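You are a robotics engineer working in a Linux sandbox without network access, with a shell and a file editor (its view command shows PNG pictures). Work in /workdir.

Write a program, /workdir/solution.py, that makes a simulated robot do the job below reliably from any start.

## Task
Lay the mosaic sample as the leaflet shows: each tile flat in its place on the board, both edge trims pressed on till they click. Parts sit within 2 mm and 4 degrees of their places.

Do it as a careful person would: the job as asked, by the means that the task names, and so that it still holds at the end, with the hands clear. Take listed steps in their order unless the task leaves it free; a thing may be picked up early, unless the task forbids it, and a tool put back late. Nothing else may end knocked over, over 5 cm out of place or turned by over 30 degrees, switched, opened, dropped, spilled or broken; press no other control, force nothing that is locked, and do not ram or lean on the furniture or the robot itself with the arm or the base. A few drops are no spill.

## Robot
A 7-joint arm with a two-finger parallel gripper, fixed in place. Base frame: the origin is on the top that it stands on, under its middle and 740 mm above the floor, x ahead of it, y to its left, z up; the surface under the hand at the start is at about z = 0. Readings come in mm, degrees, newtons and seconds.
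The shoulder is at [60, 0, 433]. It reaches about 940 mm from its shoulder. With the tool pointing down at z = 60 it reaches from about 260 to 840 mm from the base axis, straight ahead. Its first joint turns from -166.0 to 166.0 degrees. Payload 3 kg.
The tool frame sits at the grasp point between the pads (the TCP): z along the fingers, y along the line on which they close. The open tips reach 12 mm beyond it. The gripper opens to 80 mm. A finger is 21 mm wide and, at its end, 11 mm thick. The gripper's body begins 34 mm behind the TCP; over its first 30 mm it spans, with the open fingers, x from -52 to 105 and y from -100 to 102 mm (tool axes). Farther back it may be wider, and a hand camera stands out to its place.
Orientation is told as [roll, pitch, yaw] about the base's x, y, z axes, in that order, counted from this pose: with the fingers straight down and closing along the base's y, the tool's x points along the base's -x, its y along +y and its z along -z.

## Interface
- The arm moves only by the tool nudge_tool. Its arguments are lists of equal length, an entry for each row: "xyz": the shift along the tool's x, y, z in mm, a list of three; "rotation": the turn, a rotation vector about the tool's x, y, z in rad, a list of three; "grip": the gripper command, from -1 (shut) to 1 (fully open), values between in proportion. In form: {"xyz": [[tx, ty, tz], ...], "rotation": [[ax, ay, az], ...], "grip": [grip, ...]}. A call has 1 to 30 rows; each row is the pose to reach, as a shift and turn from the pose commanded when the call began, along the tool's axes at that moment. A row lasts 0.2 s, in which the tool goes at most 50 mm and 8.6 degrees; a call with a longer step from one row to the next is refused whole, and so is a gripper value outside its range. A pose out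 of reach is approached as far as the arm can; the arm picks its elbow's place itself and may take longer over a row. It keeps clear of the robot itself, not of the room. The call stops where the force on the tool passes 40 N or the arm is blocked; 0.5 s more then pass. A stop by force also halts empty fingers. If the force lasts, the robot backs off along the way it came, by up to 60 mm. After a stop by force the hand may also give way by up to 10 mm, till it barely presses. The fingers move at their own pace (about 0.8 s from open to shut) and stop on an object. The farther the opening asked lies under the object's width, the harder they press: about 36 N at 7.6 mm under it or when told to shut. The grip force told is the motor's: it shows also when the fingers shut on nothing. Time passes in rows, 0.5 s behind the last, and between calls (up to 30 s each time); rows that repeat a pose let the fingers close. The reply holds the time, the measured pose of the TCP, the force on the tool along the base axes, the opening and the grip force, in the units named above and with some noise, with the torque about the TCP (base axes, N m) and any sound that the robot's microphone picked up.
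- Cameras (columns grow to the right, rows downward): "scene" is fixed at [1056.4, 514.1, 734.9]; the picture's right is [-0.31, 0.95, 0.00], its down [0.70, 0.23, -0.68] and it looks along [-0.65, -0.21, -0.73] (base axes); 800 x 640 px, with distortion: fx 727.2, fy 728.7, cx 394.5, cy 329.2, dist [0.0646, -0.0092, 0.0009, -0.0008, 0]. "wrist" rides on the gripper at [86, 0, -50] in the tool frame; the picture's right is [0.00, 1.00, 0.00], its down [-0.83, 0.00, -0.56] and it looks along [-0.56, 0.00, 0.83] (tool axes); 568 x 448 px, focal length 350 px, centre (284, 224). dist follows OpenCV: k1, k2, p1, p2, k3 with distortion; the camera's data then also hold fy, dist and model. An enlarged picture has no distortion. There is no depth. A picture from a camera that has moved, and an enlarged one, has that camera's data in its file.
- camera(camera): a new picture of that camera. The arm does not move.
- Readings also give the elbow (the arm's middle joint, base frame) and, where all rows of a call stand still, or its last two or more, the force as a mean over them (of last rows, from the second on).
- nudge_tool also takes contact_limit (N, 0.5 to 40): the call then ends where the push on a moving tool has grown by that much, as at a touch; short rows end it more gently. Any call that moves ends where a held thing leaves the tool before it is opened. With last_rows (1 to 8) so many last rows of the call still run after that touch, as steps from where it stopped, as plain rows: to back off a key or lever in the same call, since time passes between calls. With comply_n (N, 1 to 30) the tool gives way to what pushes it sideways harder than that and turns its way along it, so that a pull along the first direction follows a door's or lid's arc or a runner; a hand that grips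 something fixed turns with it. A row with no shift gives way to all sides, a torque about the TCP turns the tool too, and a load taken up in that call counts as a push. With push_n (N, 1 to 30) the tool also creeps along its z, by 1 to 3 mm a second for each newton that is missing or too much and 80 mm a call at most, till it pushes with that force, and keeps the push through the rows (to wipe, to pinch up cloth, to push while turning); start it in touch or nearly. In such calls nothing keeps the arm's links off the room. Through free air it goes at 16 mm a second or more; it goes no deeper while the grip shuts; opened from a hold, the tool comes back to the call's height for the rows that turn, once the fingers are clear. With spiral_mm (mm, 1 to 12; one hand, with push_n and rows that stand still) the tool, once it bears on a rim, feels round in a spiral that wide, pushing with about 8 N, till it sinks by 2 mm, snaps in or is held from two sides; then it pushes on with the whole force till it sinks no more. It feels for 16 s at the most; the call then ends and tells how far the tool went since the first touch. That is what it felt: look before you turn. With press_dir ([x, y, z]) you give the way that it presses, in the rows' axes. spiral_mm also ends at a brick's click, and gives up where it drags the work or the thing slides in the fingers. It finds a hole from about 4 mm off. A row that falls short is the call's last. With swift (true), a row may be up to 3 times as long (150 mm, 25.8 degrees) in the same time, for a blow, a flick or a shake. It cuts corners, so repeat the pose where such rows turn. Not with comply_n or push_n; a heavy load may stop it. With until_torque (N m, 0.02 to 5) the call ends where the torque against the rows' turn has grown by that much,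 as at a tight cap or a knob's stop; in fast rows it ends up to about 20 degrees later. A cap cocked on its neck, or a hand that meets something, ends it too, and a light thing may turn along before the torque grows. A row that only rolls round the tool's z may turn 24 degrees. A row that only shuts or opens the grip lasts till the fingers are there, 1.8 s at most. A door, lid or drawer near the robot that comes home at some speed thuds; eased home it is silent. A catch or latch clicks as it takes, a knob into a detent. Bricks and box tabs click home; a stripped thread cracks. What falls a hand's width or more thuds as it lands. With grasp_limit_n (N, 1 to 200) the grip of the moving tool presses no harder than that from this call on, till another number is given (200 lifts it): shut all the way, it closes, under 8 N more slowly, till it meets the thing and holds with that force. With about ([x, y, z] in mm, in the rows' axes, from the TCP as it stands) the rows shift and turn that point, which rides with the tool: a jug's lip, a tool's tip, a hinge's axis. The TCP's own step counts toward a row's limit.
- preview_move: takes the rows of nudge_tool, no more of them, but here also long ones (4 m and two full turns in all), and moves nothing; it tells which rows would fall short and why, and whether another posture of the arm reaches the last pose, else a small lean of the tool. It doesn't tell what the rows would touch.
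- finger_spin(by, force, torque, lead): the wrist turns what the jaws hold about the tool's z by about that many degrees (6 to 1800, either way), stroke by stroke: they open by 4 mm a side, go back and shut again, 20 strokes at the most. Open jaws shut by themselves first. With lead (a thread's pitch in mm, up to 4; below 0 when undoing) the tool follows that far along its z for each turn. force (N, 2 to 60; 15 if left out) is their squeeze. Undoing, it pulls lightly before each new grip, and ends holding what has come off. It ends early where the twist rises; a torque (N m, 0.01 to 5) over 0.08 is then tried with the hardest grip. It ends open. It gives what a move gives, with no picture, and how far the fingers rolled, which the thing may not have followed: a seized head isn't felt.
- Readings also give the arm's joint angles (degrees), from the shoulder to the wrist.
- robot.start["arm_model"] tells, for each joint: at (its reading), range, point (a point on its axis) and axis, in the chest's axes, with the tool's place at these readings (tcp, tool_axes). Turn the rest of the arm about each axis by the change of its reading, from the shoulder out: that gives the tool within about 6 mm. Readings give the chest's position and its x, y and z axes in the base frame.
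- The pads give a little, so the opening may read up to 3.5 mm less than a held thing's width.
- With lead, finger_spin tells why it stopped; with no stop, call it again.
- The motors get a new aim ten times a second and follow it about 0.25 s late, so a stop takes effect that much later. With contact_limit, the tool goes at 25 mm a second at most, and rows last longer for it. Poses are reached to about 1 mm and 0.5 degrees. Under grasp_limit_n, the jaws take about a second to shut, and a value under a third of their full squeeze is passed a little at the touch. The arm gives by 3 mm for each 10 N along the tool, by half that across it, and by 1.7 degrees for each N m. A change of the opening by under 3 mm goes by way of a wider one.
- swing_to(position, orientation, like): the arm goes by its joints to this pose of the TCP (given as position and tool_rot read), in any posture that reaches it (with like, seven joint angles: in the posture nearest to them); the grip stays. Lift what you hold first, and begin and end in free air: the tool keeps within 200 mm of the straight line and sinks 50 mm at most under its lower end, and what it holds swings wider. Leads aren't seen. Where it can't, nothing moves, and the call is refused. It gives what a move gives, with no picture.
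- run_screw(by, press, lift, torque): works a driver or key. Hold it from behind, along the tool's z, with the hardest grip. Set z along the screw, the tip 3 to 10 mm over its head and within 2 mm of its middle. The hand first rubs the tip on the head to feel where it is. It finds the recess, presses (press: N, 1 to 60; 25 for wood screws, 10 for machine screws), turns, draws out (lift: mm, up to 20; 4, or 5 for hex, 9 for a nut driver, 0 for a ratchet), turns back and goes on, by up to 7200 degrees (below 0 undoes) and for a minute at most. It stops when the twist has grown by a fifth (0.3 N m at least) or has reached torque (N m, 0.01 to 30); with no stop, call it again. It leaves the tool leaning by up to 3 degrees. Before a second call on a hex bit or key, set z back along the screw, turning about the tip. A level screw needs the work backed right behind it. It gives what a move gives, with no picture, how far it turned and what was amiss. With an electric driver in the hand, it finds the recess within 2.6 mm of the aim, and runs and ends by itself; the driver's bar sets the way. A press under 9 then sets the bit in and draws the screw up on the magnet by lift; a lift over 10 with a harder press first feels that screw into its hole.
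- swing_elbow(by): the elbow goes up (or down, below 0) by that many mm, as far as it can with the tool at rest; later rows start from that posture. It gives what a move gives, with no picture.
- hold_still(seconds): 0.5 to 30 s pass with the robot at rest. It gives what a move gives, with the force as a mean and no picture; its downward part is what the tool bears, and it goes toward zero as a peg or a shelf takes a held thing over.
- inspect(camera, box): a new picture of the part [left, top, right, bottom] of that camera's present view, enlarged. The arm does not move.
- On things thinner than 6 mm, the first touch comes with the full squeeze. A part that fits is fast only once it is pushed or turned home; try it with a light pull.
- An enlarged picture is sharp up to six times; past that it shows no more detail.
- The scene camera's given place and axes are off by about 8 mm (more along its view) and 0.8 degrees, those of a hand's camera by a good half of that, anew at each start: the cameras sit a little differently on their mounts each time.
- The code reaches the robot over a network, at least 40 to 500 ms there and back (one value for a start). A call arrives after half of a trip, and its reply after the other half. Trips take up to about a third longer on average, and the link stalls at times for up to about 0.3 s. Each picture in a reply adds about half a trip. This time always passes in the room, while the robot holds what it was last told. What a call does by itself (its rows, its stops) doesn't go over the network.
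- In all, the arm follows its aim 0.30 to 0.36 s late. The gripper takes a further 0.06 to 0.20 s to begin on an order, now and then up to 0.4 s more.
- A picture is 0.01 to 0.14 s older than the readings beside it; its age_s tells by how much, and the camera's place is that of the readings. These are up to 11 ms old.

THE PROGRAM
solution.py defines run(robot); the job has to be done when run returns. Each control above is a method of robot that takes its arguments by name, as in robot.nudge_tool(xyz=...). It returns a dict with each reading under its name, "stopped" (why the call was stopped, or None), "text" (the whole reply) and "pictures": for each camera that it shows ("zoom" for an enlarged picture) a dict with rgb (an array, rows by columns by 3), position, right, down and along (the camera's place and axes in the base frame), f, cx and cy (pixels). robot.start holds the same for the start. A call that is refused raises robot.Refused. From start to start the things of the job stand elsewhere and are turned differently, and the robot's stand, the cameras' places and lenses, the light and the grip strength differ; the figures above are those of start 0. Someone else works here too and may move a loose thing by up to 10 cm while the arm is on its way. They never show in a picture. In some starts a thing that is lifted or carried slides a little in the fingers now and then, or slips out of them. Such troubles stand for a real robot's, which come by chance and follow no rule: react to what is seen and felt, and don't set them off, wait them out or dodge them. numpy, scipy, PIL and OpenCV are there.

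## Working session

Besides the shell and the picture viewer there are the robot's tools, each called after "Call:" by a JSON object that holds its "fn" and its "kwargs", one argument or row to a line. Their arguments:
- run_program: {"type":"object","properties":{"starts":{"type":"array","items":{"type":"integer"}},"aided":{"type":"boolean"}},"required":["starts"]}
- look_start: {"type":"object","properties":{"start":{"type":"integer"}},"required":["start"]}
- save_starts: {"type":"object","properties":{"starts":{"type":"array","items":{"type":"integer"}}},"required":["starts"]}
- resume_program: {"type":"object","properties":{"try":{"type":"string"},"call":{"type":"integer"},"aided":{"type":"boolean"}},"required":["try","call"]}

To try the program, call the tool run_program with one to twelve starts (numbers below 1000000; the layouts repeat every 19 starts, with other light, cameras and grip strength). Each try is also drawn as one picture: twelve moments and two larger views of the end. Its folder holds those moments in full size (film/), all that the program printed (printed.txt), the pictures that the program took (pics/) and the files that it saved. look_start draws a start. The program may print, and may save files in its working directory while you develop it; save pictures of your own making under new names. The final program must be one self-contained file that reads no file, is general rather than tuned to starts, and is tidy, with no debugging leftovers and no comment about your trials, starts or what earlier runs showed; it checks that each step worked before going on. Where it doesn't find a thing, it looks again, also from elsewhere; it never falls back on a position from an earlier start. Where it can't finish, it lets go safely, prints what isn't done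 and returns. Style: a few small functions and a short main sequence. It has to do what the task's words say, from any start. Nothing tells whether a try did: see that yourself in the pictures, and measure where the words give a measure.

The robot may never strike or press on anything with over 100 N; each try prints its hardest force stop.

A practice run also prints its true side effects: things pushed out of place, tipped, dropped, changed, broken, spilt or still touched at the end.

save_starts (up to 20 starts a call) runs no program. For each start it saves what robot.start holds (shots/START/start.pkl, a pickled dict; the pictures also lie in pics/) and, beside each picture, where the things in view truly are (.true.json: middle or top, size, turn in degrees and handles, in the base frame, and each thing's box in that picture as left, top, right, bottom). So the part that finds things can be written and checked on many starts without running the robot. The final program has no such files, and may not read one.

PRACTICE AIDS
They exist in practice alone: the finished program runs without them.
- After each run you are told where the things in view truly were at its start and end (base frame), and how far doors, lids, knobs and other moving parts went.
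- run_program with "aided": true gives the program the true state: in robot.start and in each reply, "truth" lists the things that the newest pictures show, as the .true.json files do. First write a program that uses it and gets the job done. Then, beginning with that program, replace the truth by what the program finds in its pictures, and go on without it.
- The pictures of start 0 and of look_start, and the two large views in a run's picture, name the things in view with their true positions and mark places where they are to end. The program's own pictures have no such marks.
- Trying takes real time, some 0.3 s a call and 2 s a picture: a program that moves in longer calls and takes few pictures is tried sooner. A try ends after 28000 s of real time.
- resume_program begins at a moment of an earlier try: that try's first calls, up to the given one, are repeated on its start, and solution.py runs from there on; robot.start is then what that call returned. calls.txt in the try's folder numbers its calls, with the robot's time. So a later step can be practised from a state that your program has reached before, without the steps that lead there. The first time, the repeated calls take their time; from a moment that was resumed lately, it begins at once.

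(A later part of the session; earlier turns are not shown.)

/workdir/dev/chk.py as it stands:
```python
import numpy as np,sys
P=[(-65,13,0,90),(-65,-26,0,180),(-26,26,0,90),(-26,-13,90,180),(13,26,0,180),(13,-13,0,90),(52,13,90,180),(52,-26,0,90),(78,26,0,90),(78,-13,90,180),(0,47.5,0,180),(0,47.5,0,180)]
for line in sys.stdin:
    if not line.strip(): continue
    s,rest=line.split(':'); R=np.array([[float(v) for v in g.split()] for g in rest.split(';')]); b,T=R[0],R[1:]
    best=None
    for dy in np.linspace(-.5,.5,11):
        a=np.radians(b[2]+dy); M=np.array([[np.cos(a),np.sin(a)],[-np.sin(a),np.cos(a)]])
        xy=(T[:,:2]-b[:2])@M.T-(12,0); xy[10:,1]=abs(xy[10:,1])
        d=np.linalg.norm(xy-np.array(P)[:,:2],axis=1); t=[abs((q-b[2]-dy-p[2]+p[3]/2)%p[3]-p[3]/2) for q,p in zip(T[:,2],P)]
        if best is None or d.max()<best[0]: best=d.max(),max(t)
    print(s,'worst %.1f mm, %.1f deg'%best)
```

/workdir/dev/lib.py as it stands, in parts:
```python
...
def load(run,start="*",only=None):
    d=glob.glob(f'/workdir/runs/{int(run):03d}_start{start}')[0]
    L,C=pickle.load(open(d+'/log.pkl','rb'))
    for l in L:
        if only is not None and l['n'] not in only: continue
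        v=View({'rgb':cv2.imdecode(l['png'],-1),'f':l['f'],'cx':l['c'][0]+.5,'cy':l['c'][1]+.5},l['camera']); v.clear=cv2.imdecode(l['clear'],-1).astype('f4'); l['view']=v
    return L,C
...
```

View /workdir/runs/049_start214/film.png

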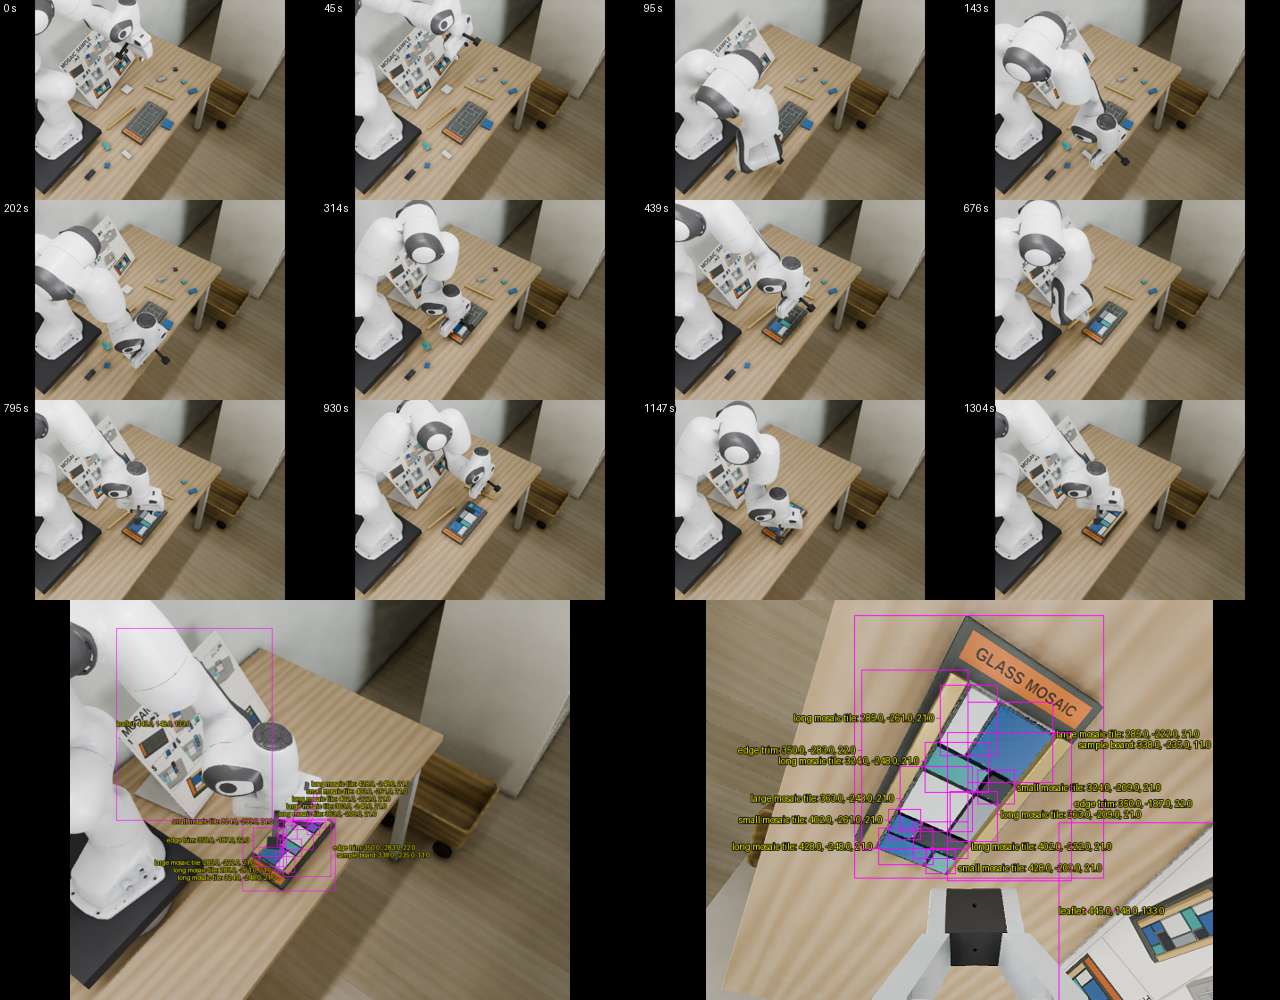

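Call:
{"fn": "run_program", "kwargs": {
  "starts": [220,221,222,223,224,225,226,227,228,229],
  "aided": false
}}

```text
start 220: the program ran to its end; ended at 1410 s after 919 calls; force stops 0; side effects: none; picture: runs/050_start220/film.png
truly, at the start (base frame, mm): sample board middle [530.0, -226.0, 11.0], turned 9.0 degrees; large mosaic tile middle [682.0, -15.0, 5.0], turned -159.0 degrees; long mosaic tile middle [212.0, -70.0, 5.0], turned 42.0 degrees; small mosaic tile middle [804.0, -298.0, 5.0], turned -5.0 degrees; long mosaic tile middle [242.0, -181.0, 5.0], turned 100.0 degrees; long mosaic tile middle [838.0, -151.0, 5.0], turned 2.0 degrees; large mosaic tile middle [532.0, -351.0, 5.0], turned -4.0 degrees; long mosaic tile middle [366.0, -259.0, 5.0], turned -6.0 degrees; small mosaic tile middle [311.0, -232.0, 5.0], turned 164.0 degrees; small mosaic tile middle [731.0, -118.0, 5.0], turned 174.0 degrees; long mosaic tile middle [784.0, -243.0, 5.0], turned 131.0 degrees; edge trim middle [482.0, -98.0, 6.0], turned 2.0 degrees; edge trim middle [505.0, -32.0, 6.0], turned -171.0 degrees; leaflet middle [497.0, 139.0, 133.0], turned -1.0 degrees
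truly, at the end (base frame, mm): sample board middle [530.0, -226.0, 11.0], turned 9.0 degrees; large mosaic tile middle [476.0, -221.0, 21.0], turned -172.0 degrees; long mosaic tile middle [482.0, -260.0, 21.0], turned -171.0 degrees; small mosaic tile middle [513.0, -202.0, 21.0], turned -82.0 degrees; long mosaic tile middle [518.0, -241.0, 21.0], turned 99.0 degrees; long mosaic tile middle [551.0, -196.0, 21.0], turned -171.0 degrees; large mosaic tile middle [557.0, -235.0, 21.0], turned -81.0 degrees; long mosaic tile middle [592.0, -204.0, 21.0], turned 99.0 degrees; small mosaic tile middle [598.0, -242.0, 21.0], turned -171.0 degrees; small mosaic tile middle [616.0, -187.0, 21.0], turned 99.0 degrees; long mosaic tile middle [621.0, -226.0, 21.0], turned 99.0 degrees; edge trim middle [549.0, -272.0, 22.0], turned 9.0 degrees; edge trim middle [535.0, -177.0, 22.0], turned -171.0 degrees; leaflet middle [497.0, 139.0, 133.0], turned -1.0 degrees
All tiles and both trims are laid.

start 221: the program ran to its end; ended at 1009 s after 645 calls; force stops 0; side effects: none; picture: runs/050_start221/film.png
truly, at the start (base frame, mm): sample board middle [453.0, -279.0, 11.0], turned -10.0 degrees; large mosaic tile middle [636.0, -260.0, 5.0], turned 30.0 degrees; long mosaic tile middle [270.0, -285.0, 5.0], turned -174.0 degrees; small mosaic tile middle [484.0, -73.0, 5.0], turned 98.0 degrees; long mosaic tile middle [90.0, -328.0, 5.0], turned 175.0 degrees; long mosaic tile middle [684.0, -355.0, 5.0], turned -14.0 degrees; large mosaic tile middle [428.0, -90.0, 5.0], turned -95.0 degrees; long mosaic tile middle [250.0, -189.0, 5.0], turned 128.0 degrees; small mosaic tile middle [252.0, -386.0, 5.0], turned 136.0 degrees;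 small mosaic tile middle [562.0, -393.0, 5.0], turned 108.0 degrees; long mosaic tile middle [838.0, -300.0, 5.0], turned 125.0 degrees; edge trim middle [440.0, -168.0, 6.0], turned 3.0 degrees; edge trim middle [660.0, -113.0, 6.0], turned 5.0 degrees; leaflet middle [504.0, 77.0, 133.0], turned 5.0 degrees
truly, at the end (base frame, mm): sample board middle [453.0, -279.0, 11.0], turned -10.0 degrees; large mosaic tile middle [403.0, -257.0, 21.0], turned 80.0 degrees; long mosaic tile middle [396.0, -295.0, 21.0], turned 170.0 degrees; small mosaic tile middle [444.0, -251.0, 21.0], turned 79.0 degrees; long mosaic tile middle [437.0, -289.0, 21.0], turned 80.0 degrees; long mosaic tile middle [482.0, -258.0, 21.0], turned -10.0 degrees; large mosaic tile middle [476.0, -296.0, 21.0], turned 170.0 degrees; long mosaic tile middle [519.0, -278.0, 21.0], turned 80.0 degrees; small mosaic tile middle [512.0, -316.0, 21.0], turned 170.0 degrees; small mosaic tile middle [546.0, -270.0, 21.0], turned -10.0 degrees; long mosaic tile middle [539.0, -308.0, 21.0], turned 80.0 degrees; edge trim middle [456.0, -328.0, 22.0], turned -10.0 degrees; edge trim middle [474.0, -234.0, 22.0], turned -10.0 degrees; leaflet middle [504.0, 77.0, 133.0], turned 5.0 degrees
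All tiles and both trims are laid.

start 222: the program ran to its end; ended at 1079 s after 706 calls; force stops 0; side effects: none; picture: runs/050_start222/film.png
truly, at the start (base frame, mm): sample board middle [367.0, 313.0, 11.0], turned -1.0 degrees; large mosaic tile middle [159.0, 302.0, 5.0], turned 134.0 degrees; long mosaic tile middle [749.0, 359.0, 5.0], turned 81.0 degrees; small mosaic tile middle [75.0, 356.0, 5.0], turned 12.0 degrees; long mosaic tile middle [552.0, 320.0, 5.0], turned 13.0 degrees; long mosaic tile middle [53.0, 276.0, 5.0], turned -74.0 degrees; large mosaic tile middle [730.0, 232.0, 5.0], turned 167.0 degrees; long mosaic tile middle [553.0, 246.0, 5.0], turned 156.0 degrees; small mosaic tile middle [575.0, 103.0, 5.0], turned -93.0 degrees; small mosaic tile middle [209.0, 376.0, 5.0], turned -81.0 degrees; long mosaic tile middle [259.0, 204.0, 5.0], turned 42.0 degrees; edge trim middle [430.0, 179.0, 6.0], turned -9.0 degrees; edge trim middle [381.0, 104.0, 6.0], turned 175.0 degrees
truly, at the end (base frame, mm): sample board middle [367.0, 313.0, 11.0], turned -1.0 degrees; large mosaic tile middle [314.0, 328.0, 21.0], turned 89.0 degrees; long mosaic tile middle [313.0, 288.0, 21.0], turned 179.0 degrees; small mosaic tile middle [353.0, 340.0, 21.0], turned -1.0 degrees; long mosaic tile middle [353.0, 301.0, 21.0], turned -91.0 degrees; long mosaic tile middle [392.0, 339.0, 21.0], turned -1.0 degrees; large mosaic tile middle [391.0, 300.0, 21.0], turned 89.0 degrees; long mosaic tile middle [431.0, 325.0, 21.0], turned -91.0 degrees; small mosaic tile middle [430.0, 286.0, 21.0], turned -1.0 degrees; small mosaic tile middle [458.0, 337.0, 21.0], turned -91.0 degrees; long mosaic tile middle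 [457.0, 299.0, 21.0], turned -91.0 degrees; edge trim middle [378.0, 265.0, 22.0], turned -1.0 degrees; edge trim middle [380.0, 361.0, 22.0], turned 178.0 degrees; leaflet middle [390.0, -43.0, 133.0], turned 176.0 degrees
All tiles and both trims are laid.

start 223: the program ran to its end; ended at 1187 s after 691 calls; force stops 0; side effects: none; picture: runs/050_start223/film.png
truly, at the start (base frame, mm): sample board middle [85.0, -414.0, 11.0], turned -42.0 degrees; large mosaic tile middle [452.0, -619.0, 5.0], turned -43.0 degrees; long mosaic tile middle [52.0, -557.0, 5.0], turned 153.0 degrees; small mosaic tile middle [167.0, -349.0, 5.0], turned 161.0 degrees; long mosaic tile middle [-177.0, -220.0, 5.0], turned -123.0 degrees; long mosaic tile middle [347.0, -599.0, 5.0], turned -24.0 degrees; large mosaic tile middle [250.0, -373.0, 5.0], turned 173.0 degrees; long mosaic tile middle [-46.0, -333.0, 5.0], turned -122.0 degrees; small mosaic tile middle [256.0, -466.0, 5.0], turned -161.0 degrees; small mosaic tile middle [416.0, -697.0, 5.0], turned 115.0 degrees; long mosaic tile middle [210.0, -549.0, 5.0], turned 94.0 degrees; edge trim middle [101.0, -221.0, 6.0], turned -44.0 degrees; edge trim middle [385.0, -481.0, 6.0], turned -52.0 degrees; leaflet middle [434.0, -209.0, 133.0], turned -53.0 degrees
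truly, at the end (base frame, mm): sample board middle [85.0, -415.0, 11.0], turned -42.0 degrees; large mosaic tile middle [54.0, -369.0, 21.0], turned 48.0 degrees; long mosaic tile middle [28.0, -398.0, 21.0], turned 138.0 degrees; small mosaic tile middle [92.0, -386.0, 21.0], turned 138.0 degrees; long mosaic tile middle [66.0, -414.0, 21.0], turned -132.0 degrees; long mosaic tile middle [120.0, -412.0, 21.0], turned -43.0 degrees; large mosaic tile middle [95.0, -441.0, 21.0], turned 47.0 degrees; long mosaic tile middle [141.0, -448.0, 21.0], turned -133.0 degrees; small mosaic tile middle [115.0, -477.0, 21.0], turned -132.0 degrees; small mosaic tile middle [169.0, -456.0, 21.0], turned -42.0 degrees; long mosaic tile middle [143.0, -485.0, 21.0], turned 48.0 degrees; edge trim middle [61.0, -458.0, 22.0], turned 138.0 degrees; edge trim middle [126.0, -387.0, 22.0], turned -43.0 degrees; leaflet middle [434.0, -209.0, 133.0], turned -53.0 degrees
All tiles and both trims are laid.

start 224: the program ran to its end; ended at 1093 s after 752 calls; force stops 0; side effects: none; picture: runs/050_start224/film.png
truly, at the start (base frame, mm): sample board middle [449.0, 294.0, 11.0], turned -177.0 degrees; large mosaic tile middle [205.0, 276.0, 5.0], turned 51.0 degrees; long mosaic tile middle [663.0, 382.0, 5.0], turned -129.0 degrees; small mosaic tile middle [279.0, 86.0, 5.0], turned 22.0 degrees; long mosaic tile middle [607.0, 248.0, 5.0], turned 103.0 degrees; long mosaic tile middle [233.0, 154.0, 5.0], turned -140.0 degrees; large mosaic tile middle [711.0, 197.0, 5.0], turned -163.0 degrees; long mosaic tile middle [375.0, 127.0, 5.0], turned -132.0 degrees; small mosaic tile middle [606.0, 326.0, 5.0], turned 168.0 degrees; small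 mosaic tile middle [56.0, 382.0, 5.0], turned -13.0 degrees; long mosaic tile middle [559.0, 175.0, 5.0], turned -125.0 degrees; edge trim middle [222.0, 397.0, 6.0], turned -178.0 degrees; edge trim middle [456.0, 51.0, 6.0], turned 176.0 degrees; leaflet middle [389.0, -89.0, 133.0], turned -178.0 degrees
truly, at the end (base frame, mm): sample board middle [449.0, 294.0, 11.0], turned -177.0 degrees; large mosaic tile middle [502.0, 284.0, 21.0], turned -177.0 degrees; long mosaic tile middle [500.0, 323.0, 21.0], turned 3.0 degrees; small mosaic tile middle [464.0, 269.0, 21.0], turned 93.0 degrees; long mosaic tile middle [462.0, 308.0, 21.0], turned 93.0 degrees; long mosaic tile middle [425.0, 267.0, 21.0], turned -177.0 degrees; large mosaic tile middle [423.0, 306.0, 21.0], turned -87.0 degrees; long mosaic tile middle [385.0, 278.0, 21.0], turned -87.0 degrees; small mosaic tile middle [383.0, 316.0, 21.0], turned -177.0 degrees; small mosaic tile middle [360.0, 263.0, 21.0], turned 93.0 degrees; long mosaic tile middle [358.0, 302.0, 21.0], turned -88.0 degrees; edge trim middle [434.0, 341.0, 22.0], turned -177.0 degrees; edge trim middle [439.0, 245.0, 22.0], turned -177.0 degrees; leaflet middle [389.0, -89.0, 133.0], turned -178.0 degrees
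All tiles and both trims are laid.

start 225: the program ran to its end; ended at 1210 s after 778 calls; force stops 0; side effects: none; picture: runs/050_start225/film.png
truly, at the start (base frame, mm): sample board middle [379.0, -21.0, 11.0], turned 179.0 degrees; large mosaic tile middle [485.0, 253.0, 5.0], turned 73.0 degrees; long mosaic tile middle [222.0, -13.0, 5.0], turned -126.0 degrees; small mosaic tile middle [628.0, 232.0, 5.0], turned 124.0 degrees; long mosaic tile middle [179.0, 125.0, 5.0], turned -175.0 degrees; long mosaic tile middle [639.0, 10.0, 5.0], turned 14.0 degrees; large mosaic tile middle [381.0, 212.0, 5.0], turned -33.0 degrees; long mosaic tile middle [247.0, 225.0, 5.0], turned 32.0 degrees; small mosaic tile middle [249.0, 159.0, 5.0], turned 95.0 degrees; small mosaic tile middle [464.0, 172.0, 5.0], turned -131.0 degrees; long mosaic tile middle [574.0, 155.0, 5.0], turned 171.0 degrees; edge trim middle [421.0, 103.0, 6.0], turned 3.0 degrees; edge trim middle [741.0, 50.0, 6.0], turned 119.0 degrees
truly, at the end (base frame, mm): sample board middle [379.0, -21.0, 11.0], turned 179.0 degrees; large mosaic tile middle [431.0, -35.0, 21.0], turned -1.0 degrees; long mosaic tile middle [433.0, 4.0, 21.0], turned 179.0 degrees; small mosaic tile middle [392.0, -48.0, 21.0], turned -1.0 degrees; long mosaic tile middle [393.0, -9.0, 21.0], turned 89.0 degrees; long mosaic tile middle [354.0, -46.0, 21.0], turned 179.0 degrees; large mosaic tile middle [354.0, -7.0, 21.0], turned -1.0 degrees; long mosaic tile middle [314.0, -33.0, 21.0], turned 89.0 degrees; small mosaic tile middle [315.0, 6.0, 21.0], turned 89.0 degrees; small mosaic tile middle [289.0, -45.0, 21.0], turned -1.0 degrees; long mosaic tile middle [289.0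, -6.0, 21.0], turned 89.0 degrees; edge trim middle [368.0, 27.0, 22.0], turned -1.0 degrees; edge trim middle [366.0, -69.0, 22.0], turned 179.0 degrees; leaflet middle [378.0, 414.0, 133.0], turned 4.0 degrees
All tiles and both trims are laid.

start 226: the program ran to its end; ended at 958 s after 737 calls; force stops 0; side effects: none; picture: runs/050_start226/film.png
truly, at the start (base frame, mm): sample board middle [470.0, -247.0, 11.0], turned 4.0 degrees; large mosaic tile middle [761.0, -185.0, 5.0], turned -40.0 degrees; long mosaic tile middle [290.0, -305.0, 5.0], turned 5.0 degrees; small mosaic tile middle [508.0, -16.0, 5.0], turned 177.0 degrees; long mosaic tile middle [158.0, -197.0, 5.0], turned 102.0 degrees; long mosaic tile middle [686.0, -139.0, 5.0], turned -176.0 degrees; large mosaic tile middle [298.0, -212.0, 5.0], turned -13.0 degrees; long mosaic tile middle [176.0, -323.0, 5.0], turned -104.0 degrees; small mosaic tile middle [630.0, -18.0, 5.0], turned 6.0 degrees; small mosaic tile middle [847.0, -128.0, 5.0], turned -50.0 degrees; long mosaic tile middle [699.0, -308.0, 5.0], turned 78.0 degrees; edge trim middle [382.0, -113.0, 6.0], turned -5.0 degrees; edge trim middle [505.0, -66.0, 6.0], turned -2.0 degrees; leaflet middle [580.0, 143.0, 133.0], turned -4.0 degrees
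truly, at the end (base frame, mm): sample board middle [470.0, -247.0, 11.0], turned 4.0 degrees; large mosaic tile middle [417.0, -237.0, 21.0], turned 94.0 degrees; long mosaic tile middle [419.0, -277.0, 21.0], turned 3.0 degrees; small mosaic tile middle [455.0, -222.0, 21.0], turned -176.0 degrees; long mosaic tile middle [458.0, -261.0, 21.0], turned 94.0 degrees; long mosaic tile middle [493.0, -220.0, 21.0], turned -176.0 degrees; large mosaic tile middle [496.0, -258.0, 21.0], turned 4.0 degrees; long mosaic tile middle [534.0, -230.0, 21.0], turned -86.0 degrees; small mosaic tile middle [536.0, -269.0, 21.0], turned -86.0 degrees; small mosaic tile middle [559.0, -216.0, 21.0], turned -176.0 degrees; long mosaic tile middle [561.0, -254.0, 21.0], turned 93.0 degrees; edge trim middle [479.0, -199.0, 22.0], turned -176.0 degrees; edge trim middle [485.0, -294.0, 22.0], turned 3.0 degrees; leaflet middle [580.0, 143.0, 133.0], turned -4.0 degrees
All tiles and both trims are laid.

start 227: the program ran to its end; ended at 1081 s after 725 calls; force stops 0; side effects: none; picture: runs/050_start227/film.png
truly, at the start (base frame, mm): sample board middle [438.0, -35.0, 11.0], turned 0.0 degrees; large mosaic tile middle [644.0, -90.0, 5.0], turned -85.0 degrees; long mosaic tile middle [253.0, -137.0, 5.0], turned 137.0 degrees; small mosaic tile middle [754.0, 137.0, 5.0], turned -41.0 degrees; long mosaic tile middle [275.0, -28.0, 5.0], turned -45.0 degrees; long mosaic tile middle [499.0, -149.0, 5.0], turned 116.0 degrees; large mosaic tile middle [360.0, 139.0, 5.0], turned 10.0 degrees; long mosaic tile middle [204.0, 23.0, 5.0], turned -61.0 degrees; small mosaic tile middle [157.0, -47.0, 5.0], turned 38.0 degrees; small mosaic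 tile middle [742.0, 83.0, 5.0], turned -58.0 degrees; long mosaic tile middle [850.0, 62.0, 5.0], turned -13.0 degrees; edge trim middle [529.0, 69.0, 6.0], turned -3.0 degrees; edge trim middle [507.0, 164.0, 6.0], turned -3.0 degrees; leaflet middle [428.0, 359.0, 133.0], turned 10.0 degrees
truly, at the end (base frame, mm): sample board middle [438.0, -35.0, 11.0], turned 0.0 degrees; large mosaic tile middle [385.0, -22.0, 21.0], turned -90.0 degrees; long mosaic tile middle [385.0, -61.0, 21.0], turned -180.0 degrees; small mosaic tile middle [424.0, -9.0, 21.0], turned 0.0 degrees; long mosaic tile middle [424.0, -48.0, 21.0], turned -90.0 degrees; long mosaic tile middle [463.0, -9.0, 21.0], turned 179.0 degrees; large mosaic tile middle [463.0, -48.0, 21.0], turned -90.0 degrees; long mosaic tile middle [502.0, -22.0, 21.0], turned -90.0 degrees; small mosaic tile middle [502.0, -61.0, 21.0], turned 179.0 degrees; small mosaic tile middle [528.0, -9.0, 21.0], turned 180.0 degrees; long mosaic tile middle [528.0, -48.0, 21.0], turned -90.0 degrees; edge trim middle [450.0, 13.0, 22.0], turned 0.0 degrees; edge trim middle [450.0, -83.0, 22.0], turned 0.0 degrees; leaflet middle [428.0, 359.0, 133.0], turned 10.0 degrees
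All tiles and both trims are laid.

start 228: the program ran to its end; ended at 1185 s after 709 calls; force stops 0; side effects: none; picture: runs/050_start228/film.png
truly, at the start (base frame, mm): sample board middle [448.0, 270.0, 11.0], turned -134.0 degrees; large mosaic tile middle [603.0, 480.0, 5.0], turned 135.0 degrees; long mosaic tile middle [624.0, 313.0, 5.0], turned 148.0 degrees; small mosaic tile middle [551.0, 418.0, 5.0], turned -131.0 degrees; long mosaic tile middle [235.0, 47.0, 5.0], turned 155.0 degrees; long mosaic tile middle [654.0, 433.0, 5.0], turned 74.0 degrees; large mosaic tile middle [303.0, 117.0, 5.0], turned -121.0 degrees; long mosaic tile middle [353.0, 30.0, 5.0], turned 173.0 degrees; small mosaic tile middle [434.0, 463.0, 5.0], turned 3.0 degrees; small mosaic tile middle [570.0, 632.0, 5.0], turned 76.0 degrees; long mosaic tile middle [513.0, 480.0, 5.0], turned 37.0 degrees; edge trim middle [407.0, 533.0, 6.0], turned 45.0 degrees; edge trim middle [338.0, 323.0, 6.0], turned 40.0 degrees
truly, at the end (base frame, mm): sample board middle [448.0, 270.0, 11.0], turned -134.0 degrees; large mosaic tile middle [495.0, 299.0, 21.0], turned 46.0 degrees; long mosaic tile middle [467.0, 326.0, 21.0], turned 46.0 degrees; small mosaic tile middle [477.0, 262.0, 21.0], turned -134.0 degrees; long mosaic tile middle [449.0, 289.0, 21.0], turned -44.0 degrees; long mosaic tile middle [449.0, 234.0, 21.0], turned -134.0 degrees; large mosaic tile middle [422.0, 261.0, 21.0], turned -134.0 degrees; long mosaic tile middle [413.0, 216.0, 21.0], turned 136.0 degrees; small mosaic tile middle [385.0, 242.0, 21.0], turned 46.0 degrees; small mosaic tile middle [404.0, 188.0, 21.0], turned 136.0 degrees; long mosaic tile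 middle [376.0, 215.0, 21.0], turned -44.0 degrees; edge trim middle [475.0, 228.0, 22.0], turned 46.0 degrees; edge trim middle [406.0, 295.0, 22.0], turned 46.0 degrees; leaflet middle [258.0, 592.0, 133.0], turned 41.0 degrees
All tiles and both trims are laid.

start 229: the program ran to its end; ended at 1151 s after 737 calls; force stops 0; side effects: none; picture: runs/050_start229/film.png
truly, at the start (base frame, mm): sample board middle [403.0, -250.0, 11.0], turned -3.0 degrees; large mosaic tile middle [675.0, -310.0, 5.0], turned 93.0 degrees; long mosaic tile middle [199.0, -307.0, 5.0], turned -165.0 degrees; small mosaic tile middle [307.0, -356.0, 5.0], turned -42.0 degrees; long mosaic tile middle [237.0, -228.0, 5.0], turned -42.0 degrees; long mosaic tile middle [574.0, -259.0, 5.0], turned 38.0 degrees; large mosaic tile middle [149.0, -196.0, 5.0], turned -69.0 degrees; long mosaic tile middle [275.0, -45.0, 5.0], turned -44.0 degrees; small mosaic tile middle [342.0, -5.0, 5.0], turned 147.0 degrees; small mosaic tile middle [764.0, -241.0, 5.0], turned 140.0 degrees; long mosaic tile middle [755.0, -145.0, 5.0], turned -19.0 degrees; edge trim middle [451.0, -78.0, 6.0], turned 5.0 degrees; edge trim middle [624.0, -87.0, 6.0], turned 105.0 degrees; leaflet middle [463.0, 166.0, 133.0], turned 8.0 degrees
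truly, at the end (base frame, mm): sample board middle [403.0, -250.0, 11.0], turned -3.0 degrees; large mosaic tile middle [351.0, -235.0, 21.0], turned 177.0 degrees; long mosaic tile middle [349.0, -274.0, 21.0], turned 177.0 degrees; small mosaic tile middle [390.0, -224.0, 21.0], turned -4.0 degrees; long mosaic tile middle [389.0, -263.0, 21.0], turned -93.0 degrees; long mosaic tile middle [429.0, -226.0, 21.0], turned -3.0 degrees; large mosaic tile middle [428.0, -264.0, 21.0], turned 177.0 degrees; long mosaic tile middle [468.0, -240.0, 21.0], turned 87.0 degrees; small mosaic tile middle [466.0, -280.0, 21.0], turned -3.0 degrees; small mosaic tile middle [494.0, -229.0, 21.0], turned 88.0 degrees; long mosaic tile middle [493.0, -268.0, 21.0], turned -93.0 degrees; edge trim middle [417.0, -203.0, 22.0], turned -3.0 degrees; edge trim middle [413.0, -299.0, 22.0], turned -3.0 degrees; leaflet middle [463.0, 166.0, 133.0], turned 8.0 degrees
All tiles and both trims are laid.
```

```bash
cd /workdir; python3 dev/chk.py <<'E'
220: 530 -226 9; 476 -221 -172; 482 -260 -171; 513 -202 -82; 518 -241 99; 551 -196 -171; 557 -235 -81; 592 -204 99; 598 -242 -171; 616 -187 99; 621 -226 99; 549 -272 9; 535 -177 -171
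221: 453 -279 -10; 403 -257 80; 396 -295 170; 444 -251 79; 437 -289 80; 482 -258 -10; 476 -296 170; 519 -278 80; 512 -316 170; 546 -270 -10; 539 -308 80; 456 -328 -10; 474 -234 -10
222: 367 313 -1; 314 328 89; 313 288 179; 353 340 -1; 353 301 -91; 392 339 -1; 391 300 89; 431 325 -91; 430 286 -1; 458 337 -91; 457 299 -91; 378 265 -1; 380 361 178
223: 85 -415 -42; 54 -369 48; 28 -398 138; 92 -386 138; 66 -414 -132; 120 -412 -43; 95 -441 47; 141 -448 -133; 115 -477 -132; 169 -456 -42; 143 -485 48; 61 -458 138; 126 -387 -43
224: 449 294 -177; 502 284 -177; 500 323 3; 464 269 93; 462 308 93; 425 267 -177; 423 306 -87; 385 278 -87; 383 316 -177; 360 263 93; 358 302 -88; 434 341 -177; 439 245 -177
225: 379 -21 179; 431 -35 -1; 433 4 179; 392 -48 -1; 393 -9 89; 354 -46 179; 354 -7 -1; 314 -33 89; 315 6 89; 289 -45 -1; 289 -6 89; 368 27 -1; 366 -69 179
226: 470 -247 4; 417 -237 94; 419 -277 3; 455 -222 -176; 458 -261 94; 493 -220 -176; 496 -258 4; 534 -230 -86; 536 -269 -86; 559 -216 -176; 561 -254 93; 479 -199 -176; 485 -294 3
227: 438 -35 0; 385 -22 -90; 385 -61 -180; 424 -9 0; 424 -48 -90; 463 -9 179; 463 -48 -90; 502 -22 -90; 502 -61 179; 528 -9 180; 528 -48 -90; 450 13 0; 450 -83 0
228: 448 270 -134; 495 299 46; 467 326 46; 477 262 -134; 449 289 -44; 449 234 -134; 422 261 -134; 413 216 136; 385 242 46; 404 188 136; 376 215 -44; 475 228 46; 406 295 46
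229: 403 -250 -3; 351 -235 177; 349 -274 177; 390 -224 -4; 389 -263 -93; 429 -226 -3; 428 -264 177; 468 -240 87; 466 -280 -3; 494 -229 88; 493 -268 -93; 417 -203 -3; 413 -299 -3
E
for s in 220 221 222 223 224 225 226 227 228 229; do cmp -s solution.py runs/050_start$s/solution.py && echo "$s same file: $(cat runs/050_start$s/printed.txt | tr '\n' '|')"; done
grep -c -i click runs/050_start22*/calls.txt; grep -n -i click solution.py | head
```

```text
220 worst 0.9 mm, 0.5 deg
221 worst 0.8 mm, 0.7 deg
222 worst 0.9 mm, 0.8 deg
223 worst 1.2 mm, 0.6 deg
224 worst 1.1 mm, 0.9 deg
225 worst 0.8 mm, 0.2 deg
226 worst 1.1 mm, 0.7 deg
227 worst 0.5 mm, 1.0 deg
228 worst 1.2 mm, 0.1 deg
229 worst 1.0 mm, 1.2 deg
220 same file: All tiles and both trims are laid.|
221 same file: All tiles and both trims are laid.|
222 same file: All tiles and both trims are laid.|
223 same file: All tiles and both trims are laid.|
224 same file: All tiles and both trims are laid.|
225 same file: All tiles and both trims are laid.|
226 same file: All tiles and both trims are laid.|
227 same file: All tiles and both trims are laid.|
228 same file: All tiles and both trims are laid.|
229 same file: All tiles and both trims are laid.|
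runs/050_start220/calls.txt:0
runs/050_start221/calls.txt:0
runs/050_start222/calls.txt:0
runs/050_start223/calls.txt:0
runs/050_start224/calls.txt:0
runs/050_start225/calls.txt:0
runs/050_start226/calls.txt:0
runs/050_start227/calls.txt:0
runs/050_start228/calls.txt:0
runs/050_start229/calls.txt:0
1625:    """Press on a part at its place, a trim till it clicks, and feel whether it lies at its proper height."""
```

View /workdir/runs/050_start228/film.png

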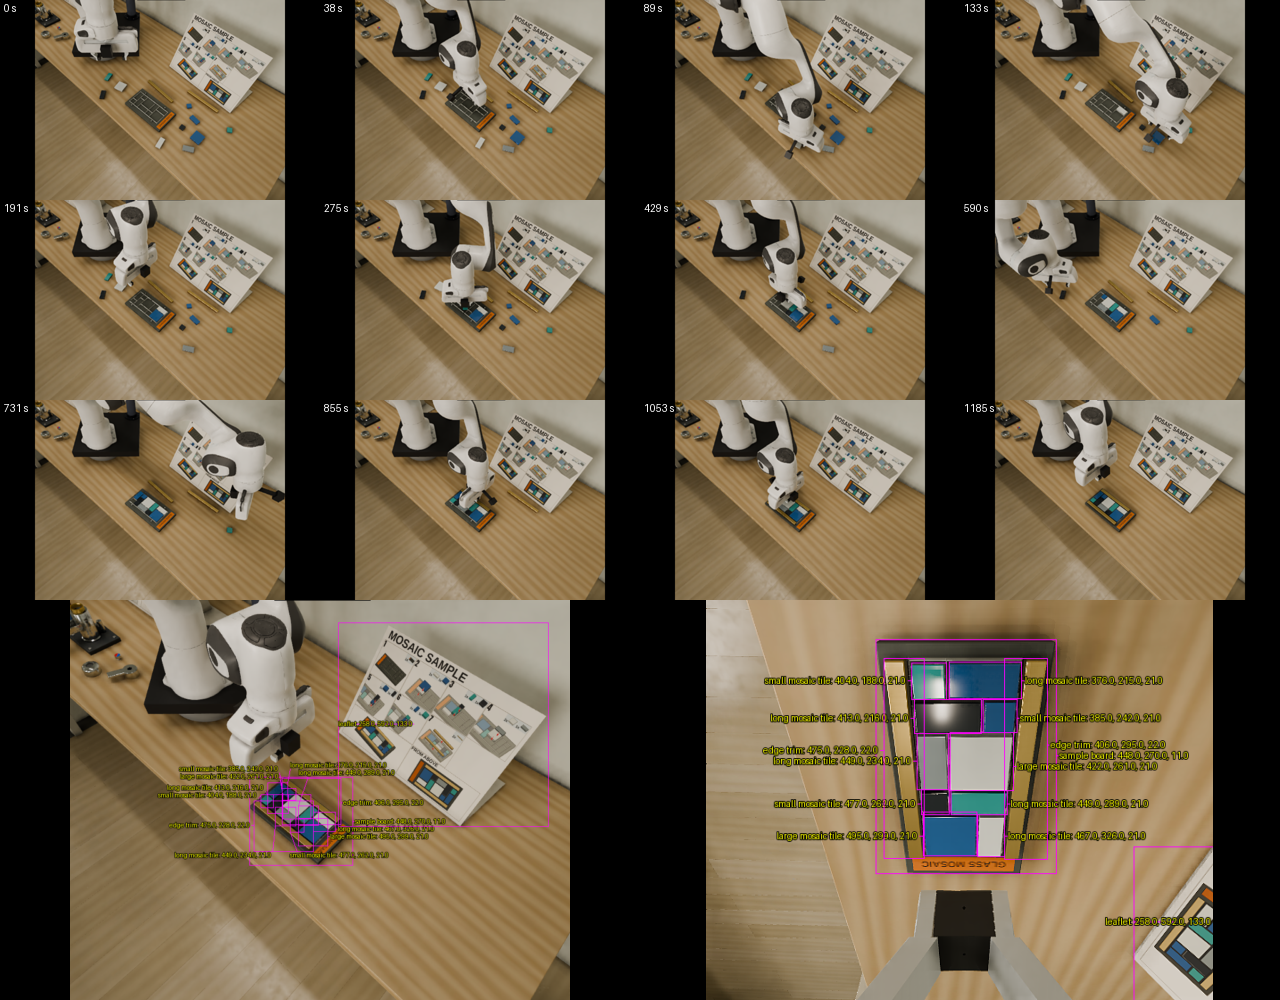

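```bash
cd /workdir; sed -n 1595,1737p solution.py; grep -n -i -E "sound|heard" solution.py | head; head -5 runs/050_start228/calls.txt
```

```text
    moved = abs(unframe(inverse(bench.board) @ pose)[[0, 1, 3]])
    return share > 0.6 and (moved < 1.2 + 2 * errors).all()


def find_board_anew(bench):
    print("The board is not where it was.")
    locate_board(bench, 0.1)
    if bench.held is None or still_held(bench):
        keep_record(bench)


def feel_height(arm, point, force):
    """Press the shut fingertips down on a point; returns how far above it they meet something."""
    spot = np.r_[point[:2], point[2] + TIP, arm.spot[3:]]
    arm.move(at_height(spot, arm.spot[2]))
    arm.lower(spot[2] - 4 - 0.3 * force, force, 1.5)
    height = arm.hand[2, 3] - spot[2]
    arm.rise(spot[2] + max(height, 0) + 8)
    return height


def rub_in(arm, point):
    """Circle lightly on a tile that rides on a rib, so that it slides into its pocket."""
    spot = np.r_[point[:2], point[2] + TIP - 1.3, arm.spot[3:]]
    circles = [spot + np.r_[min(1 + turn / 360, 3) * frame(yaw=turn)[:3, 0], 0, 0] for turn in range(0, 1080, 30)]
    arm.follow(line(arm.spot, spot, 3) + circles + [spot])
    arm.rise(spot[2] + 8)


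def press_home(bench, part):
    """Press on a part at its place, a trim till it clicks, and feel whether it lies at its proper height."""
    arm, pose = bench.arm, bench.board @ part.place
    arm.opening = 0
    arm.rise(CARRY - 6)
    if not go_to_one(bench, [make_spot(at_height(pose[:3, 3], CARRY - 6), yaw) for yaw in yaws_near(arm.spot[3], 90)]):
        return False
    arm.grip(0)
    if part.size == TRIM:
        heights = [feel_height(arm, apply(pose, (x, 0, 0)), 20) for x in (0, -STUD_X, STUD_X)]
        part.laid = max(heights[1:]) < 0.9 and min(heights) > -0.5
    else:
        heights = [feel_height(arm, pose[:3, 3], 4)]
        while 0.8 <= heights[-1] < 6 and len(heights) < 3:
            rub_in(arm, pose[:3, 3] + (0, 0, heights[-1]))
            heights.append(feel_height(arm, pose[:3, 3], 4))
        part.laid = abs(heights[-1]) < 0.8
    part.pose, part.dropped = pose, not part.laid
    arm.rise(CARRY)
    return part.laid


def carry(bench, part):
    """Bring the held part over its place; returns the hand's spot there, or None."""
    for _ in range(3):
        spots = laying_spots(bench, part, bench.in_hand)
        spot = next((spot for spot in spots if still_held(bench) and bench.go(spot, at_height(spot, RELEASE))), None)
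        if spot is None or not still_held(bench):
            return None
        if board_in_place(bench):
            return spot
        find_board_anew(bench)
    return None


def thread_on(arm, spot):
    """Lower a trim till its holes take the studs, shifting it a little while it only stands on them."""
    for shift in ((0, 0), (1.5, 0), (-1.5, 0), (0, 1), (0, -1), (3, 0), (-3, 0), (0, 0)):
        arm.settle(at_height(spot, RELEASE + 4) + np.r_[frame(*spot)[:3, :2] @ shift, 0, 0], (0.4, 0.35, 0.5))
        arm.lower(RELEASE - 2.5, 8, 1)
        if arm.hand[2, 3] < RELEASE + 0.2 or arm.width < 8:
            break
    arm.rise(RELEASE)


def place(bench, part):
    """Lower the held part to its place, let it drop in and press it home."""
    arm, spot = bench.arm, carry(bench, part)
    if spot is None:
        return
    arm.settle(spot, (1.5, 1.5, 1.5), 0.25 if part.size == TRIM else 0.5)
    if arm.lower(RELEASE + (4 if part.size == TRIM else 1), 4) and arm.spot[2] > RELEASE + 5:
        arm.rise(CARRY)
        return
    if part.size == TRIM:
        thread_on(arm, spot)
    else:
        arm.settle(at_height(spot, max(RELEASE, arm.spot[2] - 1)), (0.35, 0.35, 0.4))
    let_go(bench, bench.board @ part.place, 7)
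    arm.rise(CARRY - 6)
    press_home(bench, part)


def lay(bench, part):
    """Lay one part, starting over whenever a step has not worked."""
    for _ in range(14):
        if fetch(bench, part):
            place(bench, part)
        if still_held(bench):
            set_down(bench)
        if part.laid:
            keep_record(bench)
            return
    raise Trouble(f"the {part} could not be laid")


def check_work(bench):
    """Feel over the finished mosaic once more; a part that does not lie home no longer counts as laid."""
    if not board_in_place(bench):
        find_board_anew(bench)
    for part in bench.parts:
        press_home(bench, part)


def stand_clear(bench):
    """Put down whatever is still in the hand, and take the hand up."""
    if still_held(bench):
        bench.arm.lower(SKIM + TIP, 4)
        let_go(bench, None, 14)
    bench.arm.rise(CARRY + 20)
    if bench.record is not None:
        bench.go(bench.record[0])


def lay_mosaic(bench):
    get_ready(bench)
    for _ in range(3):
        for part in bench.parts:
            if not part.laid:
                lay(bench, part)
        check_work(bench)
        if all(part.laid for part in bench.parts):
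            return


def run(robot):
    bench = Bench(robot)
    for step in (lay_mosaic, stand_clear):
        try:
            step(bench)
        except (Trouble, robot.Refused) as trouble:
            print("Stopped:", trouble)
    left = [str(part) for part in bench.parts if not part.laid]
    print("Not laid: " + ", ".join(left) if left else "All tiles and both trims are laid.")
1 1.5 s nudge_tool
2 1.8 s inspect
3 3.0 s preview_move
4 7.5 s nudge_tool
5 8.8 s swing_elbow
```

```bash
cd /workdir; timeout 200 grep -r -i -l --include=printed.txt --include=*.txt -E "click" runs | head -20; timeout 100 grep -r -i -h --include=printed.txt -E "click" runs | cut -c1-220 | sort | uniq -c | sort -rn | head -10; ls runs/047_start*/ | head -30
```

```text
runs/047_start143/:
calls.txt
film
film.png
log.pkl
pics
printed.txt
solution.py
trace.txt

runs/047_start145/:
calls.txt
film
film.png
log.pkl
pics
printed.txt
solution.py
trace.txt

runs/047_start146/:
calls.txt
film
film.png
log.pkl
pics
printed.txt
solution.py
trace.txt
```

```bash
cd /workdir; ls -la runs/047_start143/log.pkl; grep -n -i -E "sound|click|heard" dev/src/*.py dev/*.py | head -20; timeout 300 python3 - <<'E'
import pickle,re
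L=pickle.load(open('runs/047_start143/log.pkl','rb'))
print(type(L),len(L))
e=L[5] if isinstance(L,list) else None
def show(o,d=0):
    if isinstance(o,dict): print(' '*d,{k:type(v).__name__ for k,v in o.items()})
    elif isinstance(o,(list,tuple)):
        for x in o[:6]: show(x,d+1)
    else: print(' '*d,str(o)[:100])
show(e)
E
for f in runs/047_start*/log.pkl; do echo $f $(grep -a -o -i -E ".{0,30}click.{0,30}" $f | wc -l); done
```

```text
-rw-r--r-- 1 agent agent 10811570 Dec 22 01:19 runs/047_start143/log.pkl
dev/src/90_job.py:379:    """Press on a part at its place, a trim till it clicks, and feel whether it lies at its proper height."""
dev/all.py:1632:    """Press on a part at its place, a trim till it clicks, and feel whether it lies at its proper height."""
dev/dr.py:16:        if 'find_dropped' in l and 'STOP' not in l and 'heard' not in l: cur[1].append(' F'+l.split()[0])
dev/final_048.py:1623:    """Press on a part at its place, a trim till it clicks, and feel whether it lies at its proper height."""
dev/lib0.py:22:        print(tag,'t',s.r['t'],'cmd',s.p,'err',m-s.p,np.degrees(Rot.from_matrix(Rm@s.R.T).as_rotvec()),'F',s.r['contact_force'],'w',s.r['gripper_width'],s.r['grip_force'],s.r['stopped'] or '', s.r.get('sound',''))
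dev/overlay.py:75:                if r.get('heard') and not 'press_home' in STACK: say('heard', r['heard'], '/'.join(STACK), r['position'])
dev/p5.py:10:        print(r, arm.reply['position'], arm.reply['contact_force'], arm.reply.get('heard'), arm.reply['stopped'])
<class 'tuple'> 2
 None
runs/047_start143/log.pkl 0
runs/047_start145/log.pkl 0
runs/047_start146/log.pkl 0
runs/047_start148/log.pkl 0
runs/047_start152/log.pkl 0
runs/047_start155/log.pkl 0
runs/047_start158/log.pkl 0
runs/047_start163/log.pkl 0
runs/047_start168/log.pkl 0
runs/047_start175/log.pkl 0
```

```bash
cd /workdir; sed -n 55,100p dev/overlay.py; grep -h -i heard runs/04[5-7]_*/trace.txt | cut -c1-160 | head -20; timeout 300 python3 - <<'E'
import pickle
L=pickle.load(open('runs/047_start143/log.pkl','rb'))
for x in L:
    print(type(x), len(x) if hasattr(x,'__len__') else '')
    if isinstance(x,list):
        y=x[3]; print(type(y), [ (list(z.keys()) if isinstance(z,dict) else str(z)[:40]) for z in y] if isinstance(y,(list,tuple)) else y)
E
```

```text
        raise
lay.__wrapped__ = _lay
_let_go = let_go
def let_go(bench, pose, spare):
    if HOLD_PICS and 'place' in STACK:
        STACK.append('held'); bench.look(box=None if bench.held.size == TRIM else [142, 224, 426, 448]); STACK.pop()
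    _let_go(bench, pose, spare)
_init = Bench.__init__
def init(self, robot): _init(self, robot); G['bench'] = self
Bench.__init__ = init
class Spy:
    def __init__(s, r): s.r = r; s.start = r.start; s.Refused = r.Refused
    def __getattr__(s, name):
        def call(**k):
            try: r = getattr(s.r, name)(**k); G['n'] += 1
            except s.Refused as e: say('REFUSED', name, k.get('position'), np.round(G['bench'].arm.reply['joint angles']), str(e)[:40]); raise
            if name == 'swing_to': G['calls'].append((G['n'], 'SWING', {a: r[a] for a in ('t', 'position', 'tool_rot', 'contact_force', 'moment', 'gripper_width', 'joint angles')}))
            if name == 'inspect': G['truth'] = r.get('truth')
            if name == 'preview_move' and r.get('would fall short'): say('preview', r['would fall short'][:110])
            if name == 'nudge_tool':
                if r.get('heard') and not 'press_home' in STACK: say('heard', r['heard'], '/'.join(STACK), r['position'])
                if r['stopped'] and not ('feel_height' in STACK and 'asked' in r['stopped']): say('STOP', '/'.join(STACK), r['stopped'].split(': ')[-1].split(';')[0][:40], r['position'], r['contact_force'], r['gripper_width'])
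                G['calls'].append((G['n'], '/'.join(STACK), {a: r[a] for a in ('t', 'position', 'tool_rot', 'contact_force', 'moment', 'gripper_width', 'joint angles')}))
            return r
        return call
_run = run
def run(robot):
    G.update(n=0, out=open('trace.txt', 'w'), calls=[]); t = time.time()
    try: _run(Spy(robot))
    except Exception: print(traceback.format_exc()[-700:]); say(traceback.format_exc())
    _pack(LOG)
    pickle.dump((LOG, G['calls']), open('log.pkl', 'wb')); print('calls', G['n'], 'pics', len(LOG), 'real %.0f cpu %.0f mem %d' % (time.time() - t, time.process_time(), __import__('resource').getrusage(0).ru_maxrss / 1000))
HOLD_PICS = True
 188   280      heard thud place/carry/board_in_place/keep_record/go (439.10 -25.70 199.70)
<class 'list'> 86
<class 'dict'> {'n': 11, 'tag': 'measure_board', 'cam': 'wrist', 'hand': array([[ 6.44122649e-01, -7.64918274e-01, -2.45924455e-03,
         4.10700000e+02],
       [ 7.64920236e-01,  6.44124979e-01, -2.10829743e-04,
         4.12500000e+02],
       [ 1.74532837e-03, -1.74532571e-03,  9.99996954e-01,
         8.44000000e+01],
       [ 0.00000000e+00,  0.00000000e+00,  0.00000000e+00,
         1.00000000e+00]]), 'width': 80.0, 'truth': [{'name': 'sample board', 'centre': [405.0, 427.0, 11.0], 'size': [228.0, 124.0, 22.0], 'yaw': 45.0, 'tilt': 0, 'foot_top_z': [0.0, 22.0]}, {'name': 'large mosaic tile', 'centre': [322.0, 539.0, 5.0], 'size': [49.0, 49.0, 10.0], 'yaw': -45.0, 'tilt': 0, 'foot_top_z': [0.0, 10.0]}, {'name': 'long mosaic tile', 'centre': [237.0, 449.0, 5.0], 'size': [49.0, 23.0, 10.0], 'yaw': -145.0, 'tilt': 0, 'foot_top_z': [0.0, 10.0]}, {'name': 'small mosaic tile', 'centre': [264.0, 569.0, 5.0], 'size': [23.0, 23.0, 10.0], 'yaw': 85.0, 'tilt': 0, 'foot_top_z': [0.0, 10.0]}, {'name':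 'long mosaic tile', 'centre': [195.0, 238.0, 5.0], 'size': [49.0, 23.0, 10.0], 'yaw': 71.0, 'tilt': 0, 'foot_top_z': [0.0, 10.0]}, {'name': 'long mosaic tile', 'centre': [582.0, 621.0, 5.0], 'size': [49.0, 23.0, 10.0], 'yaw': 65.0, 'tilt': 0, 'foot_top_z': [0.0, 10.0]}, {'name': 'large mosaic tile', 'centre': [128.0, 447.0, 5.0], 'size': [49.0, 49.0, 10.0], 'yaw': -124.0, 'tilt': 0, 'foot_top_z': [0.0, 10.0]}, {'name': 'long mosaic tile', 'centre': [276.0, 287.0, 5.0], 'size': [49.0, 23.0, 10.0], 'yaw': 95.0, 'tilt': 0, 'foot_top_z': [0.0, 10.0]}, {'name': 'small mosaic tile', 'centre': [365.0, 240.0, 5.0], 'size': [23.0, 23.0, 10.0], 'yaw': -144.0, 'tilt': 0, 'foot_top_z': [0.0, 10.0]}, {'name': 'small mosaic tile', 'centre': [495.0, 651.0, 5.0], 'size': [23.0, 23.0, 10.0], 'yaw': -104.0, 'tilt': 0, 'foot_top_z': [0.0, 10.0]}, {'name': 'long mosaic tile', 'centre': [626.0, 553.0, 5.0], 'size': [49.0, 23.0, 10.0], 'yaw': -153.0, 'tilt': 0, 'foot_top_z': [0.0, 10.0]}, {'name': 'edge trim', 'centre': [535.0, 523.0, 6.0], 'size': [184.0, 14.0, 11.0], 'yaw': 142.0, 'tilt': 0, 'foot_top_z': [0.0, 11.0]}, {'name': 'edge trim', 'centre': [376.0, 663.0, 6.0], 'size': [184.0, 14.0, 11.0], 'yaw': 69.0, 'tilt': 0, 'foot_top_z': [0.0, 11.0]}, {'name': 'leaflet', 'centre': [211.0, 750.0, 133.0], 'size': [420.0, 193.0, 265.0], 'yaw': 42.0, 'tilt': 0, 'foot_top_z': [0.0, 265.0]}], 'board': array([[  0.69963469,  -0.71450074,   0.        , 418.54948294],
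       [  0.71450074,   0.69963469,   0.        , 421.60709314],
       [  0.        ,   0.        ,   1.        ,   0.        ],
       [  0.        ,   0.        ,   0.        ,   1.        ]]), 'leaflet': array([[  0.74074772,  -0.67178331,   0.        , 274.12199458],
       [  0.67178331,   0.74074772,   0.        , 664.45793227],
       [  0.        ,   0.        ,   1.        ,   0.        ],
       [  0.        ,   0.        ,   0.        ,   1.        ]]), 'mount': array([[ 7.50407608e-04,  8.27203481e-01,  5.61901983e-01,
        -8.61000000e+01],
       [ 9.99999334e-01, -1.28025514e-04, -1.14700424e-03,
        -5.00000000e-01],
       [-8.76868111e-04,  5.61902469e-01, -8.27203026e-01,
         5.00000000e+01],
       [ 0.00000000e+00,  0.00000000e+00,  0.00000000e+00,
         1.00000000e+00]]), 'err': array([[1., 0., 0., 0.],
       [0., 1., 0., 0.],
       [0., 0., 1., 0.],
       [0., 0., 0., 1.]]), 'held': None, 'in_hand': None, 'part': None, 'parts': [(None, False), (None, False), (None, False), (None, False), (None, False), (None, False), (None, False), (None, False), (None, False), (None, False), (None, False), (None, False)], 'png': array([255, 216, 255, ..., 217, 255, 217], shape=(124438,), dtype=uint8), 'clear': array([137,  80,  78, ...,  66,  96, 130], shape=(2484,), dtype=uint8), 'f': 350.1, 'c': array([283.5, 223.5]), 'camera': array([[-7.63518803e-01,  5.32677940e-01,  3.65093480e-01,
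         3.55000000e+02],
       [ 6.45781829e-01,  6.31717949e-01,  4.28833606e-01,
         3.46500000e+02],
       [-2.20590230e-03,  5.63193257e-01, -8.26322267e-01,
         1.34700000e+02],
       [ 0.00000000e+00,  0.00000000e+00,  0.00000000e+00,
         1.00000000e+00]]), 'sightings': []}
<class 'list'> 513
<class 'tuple'> ['10', 'measure_board/go', ['t', 'position', 'tool_rot', 'contact_force', 'moment', 'gripper_width', 'joint angles']]
```

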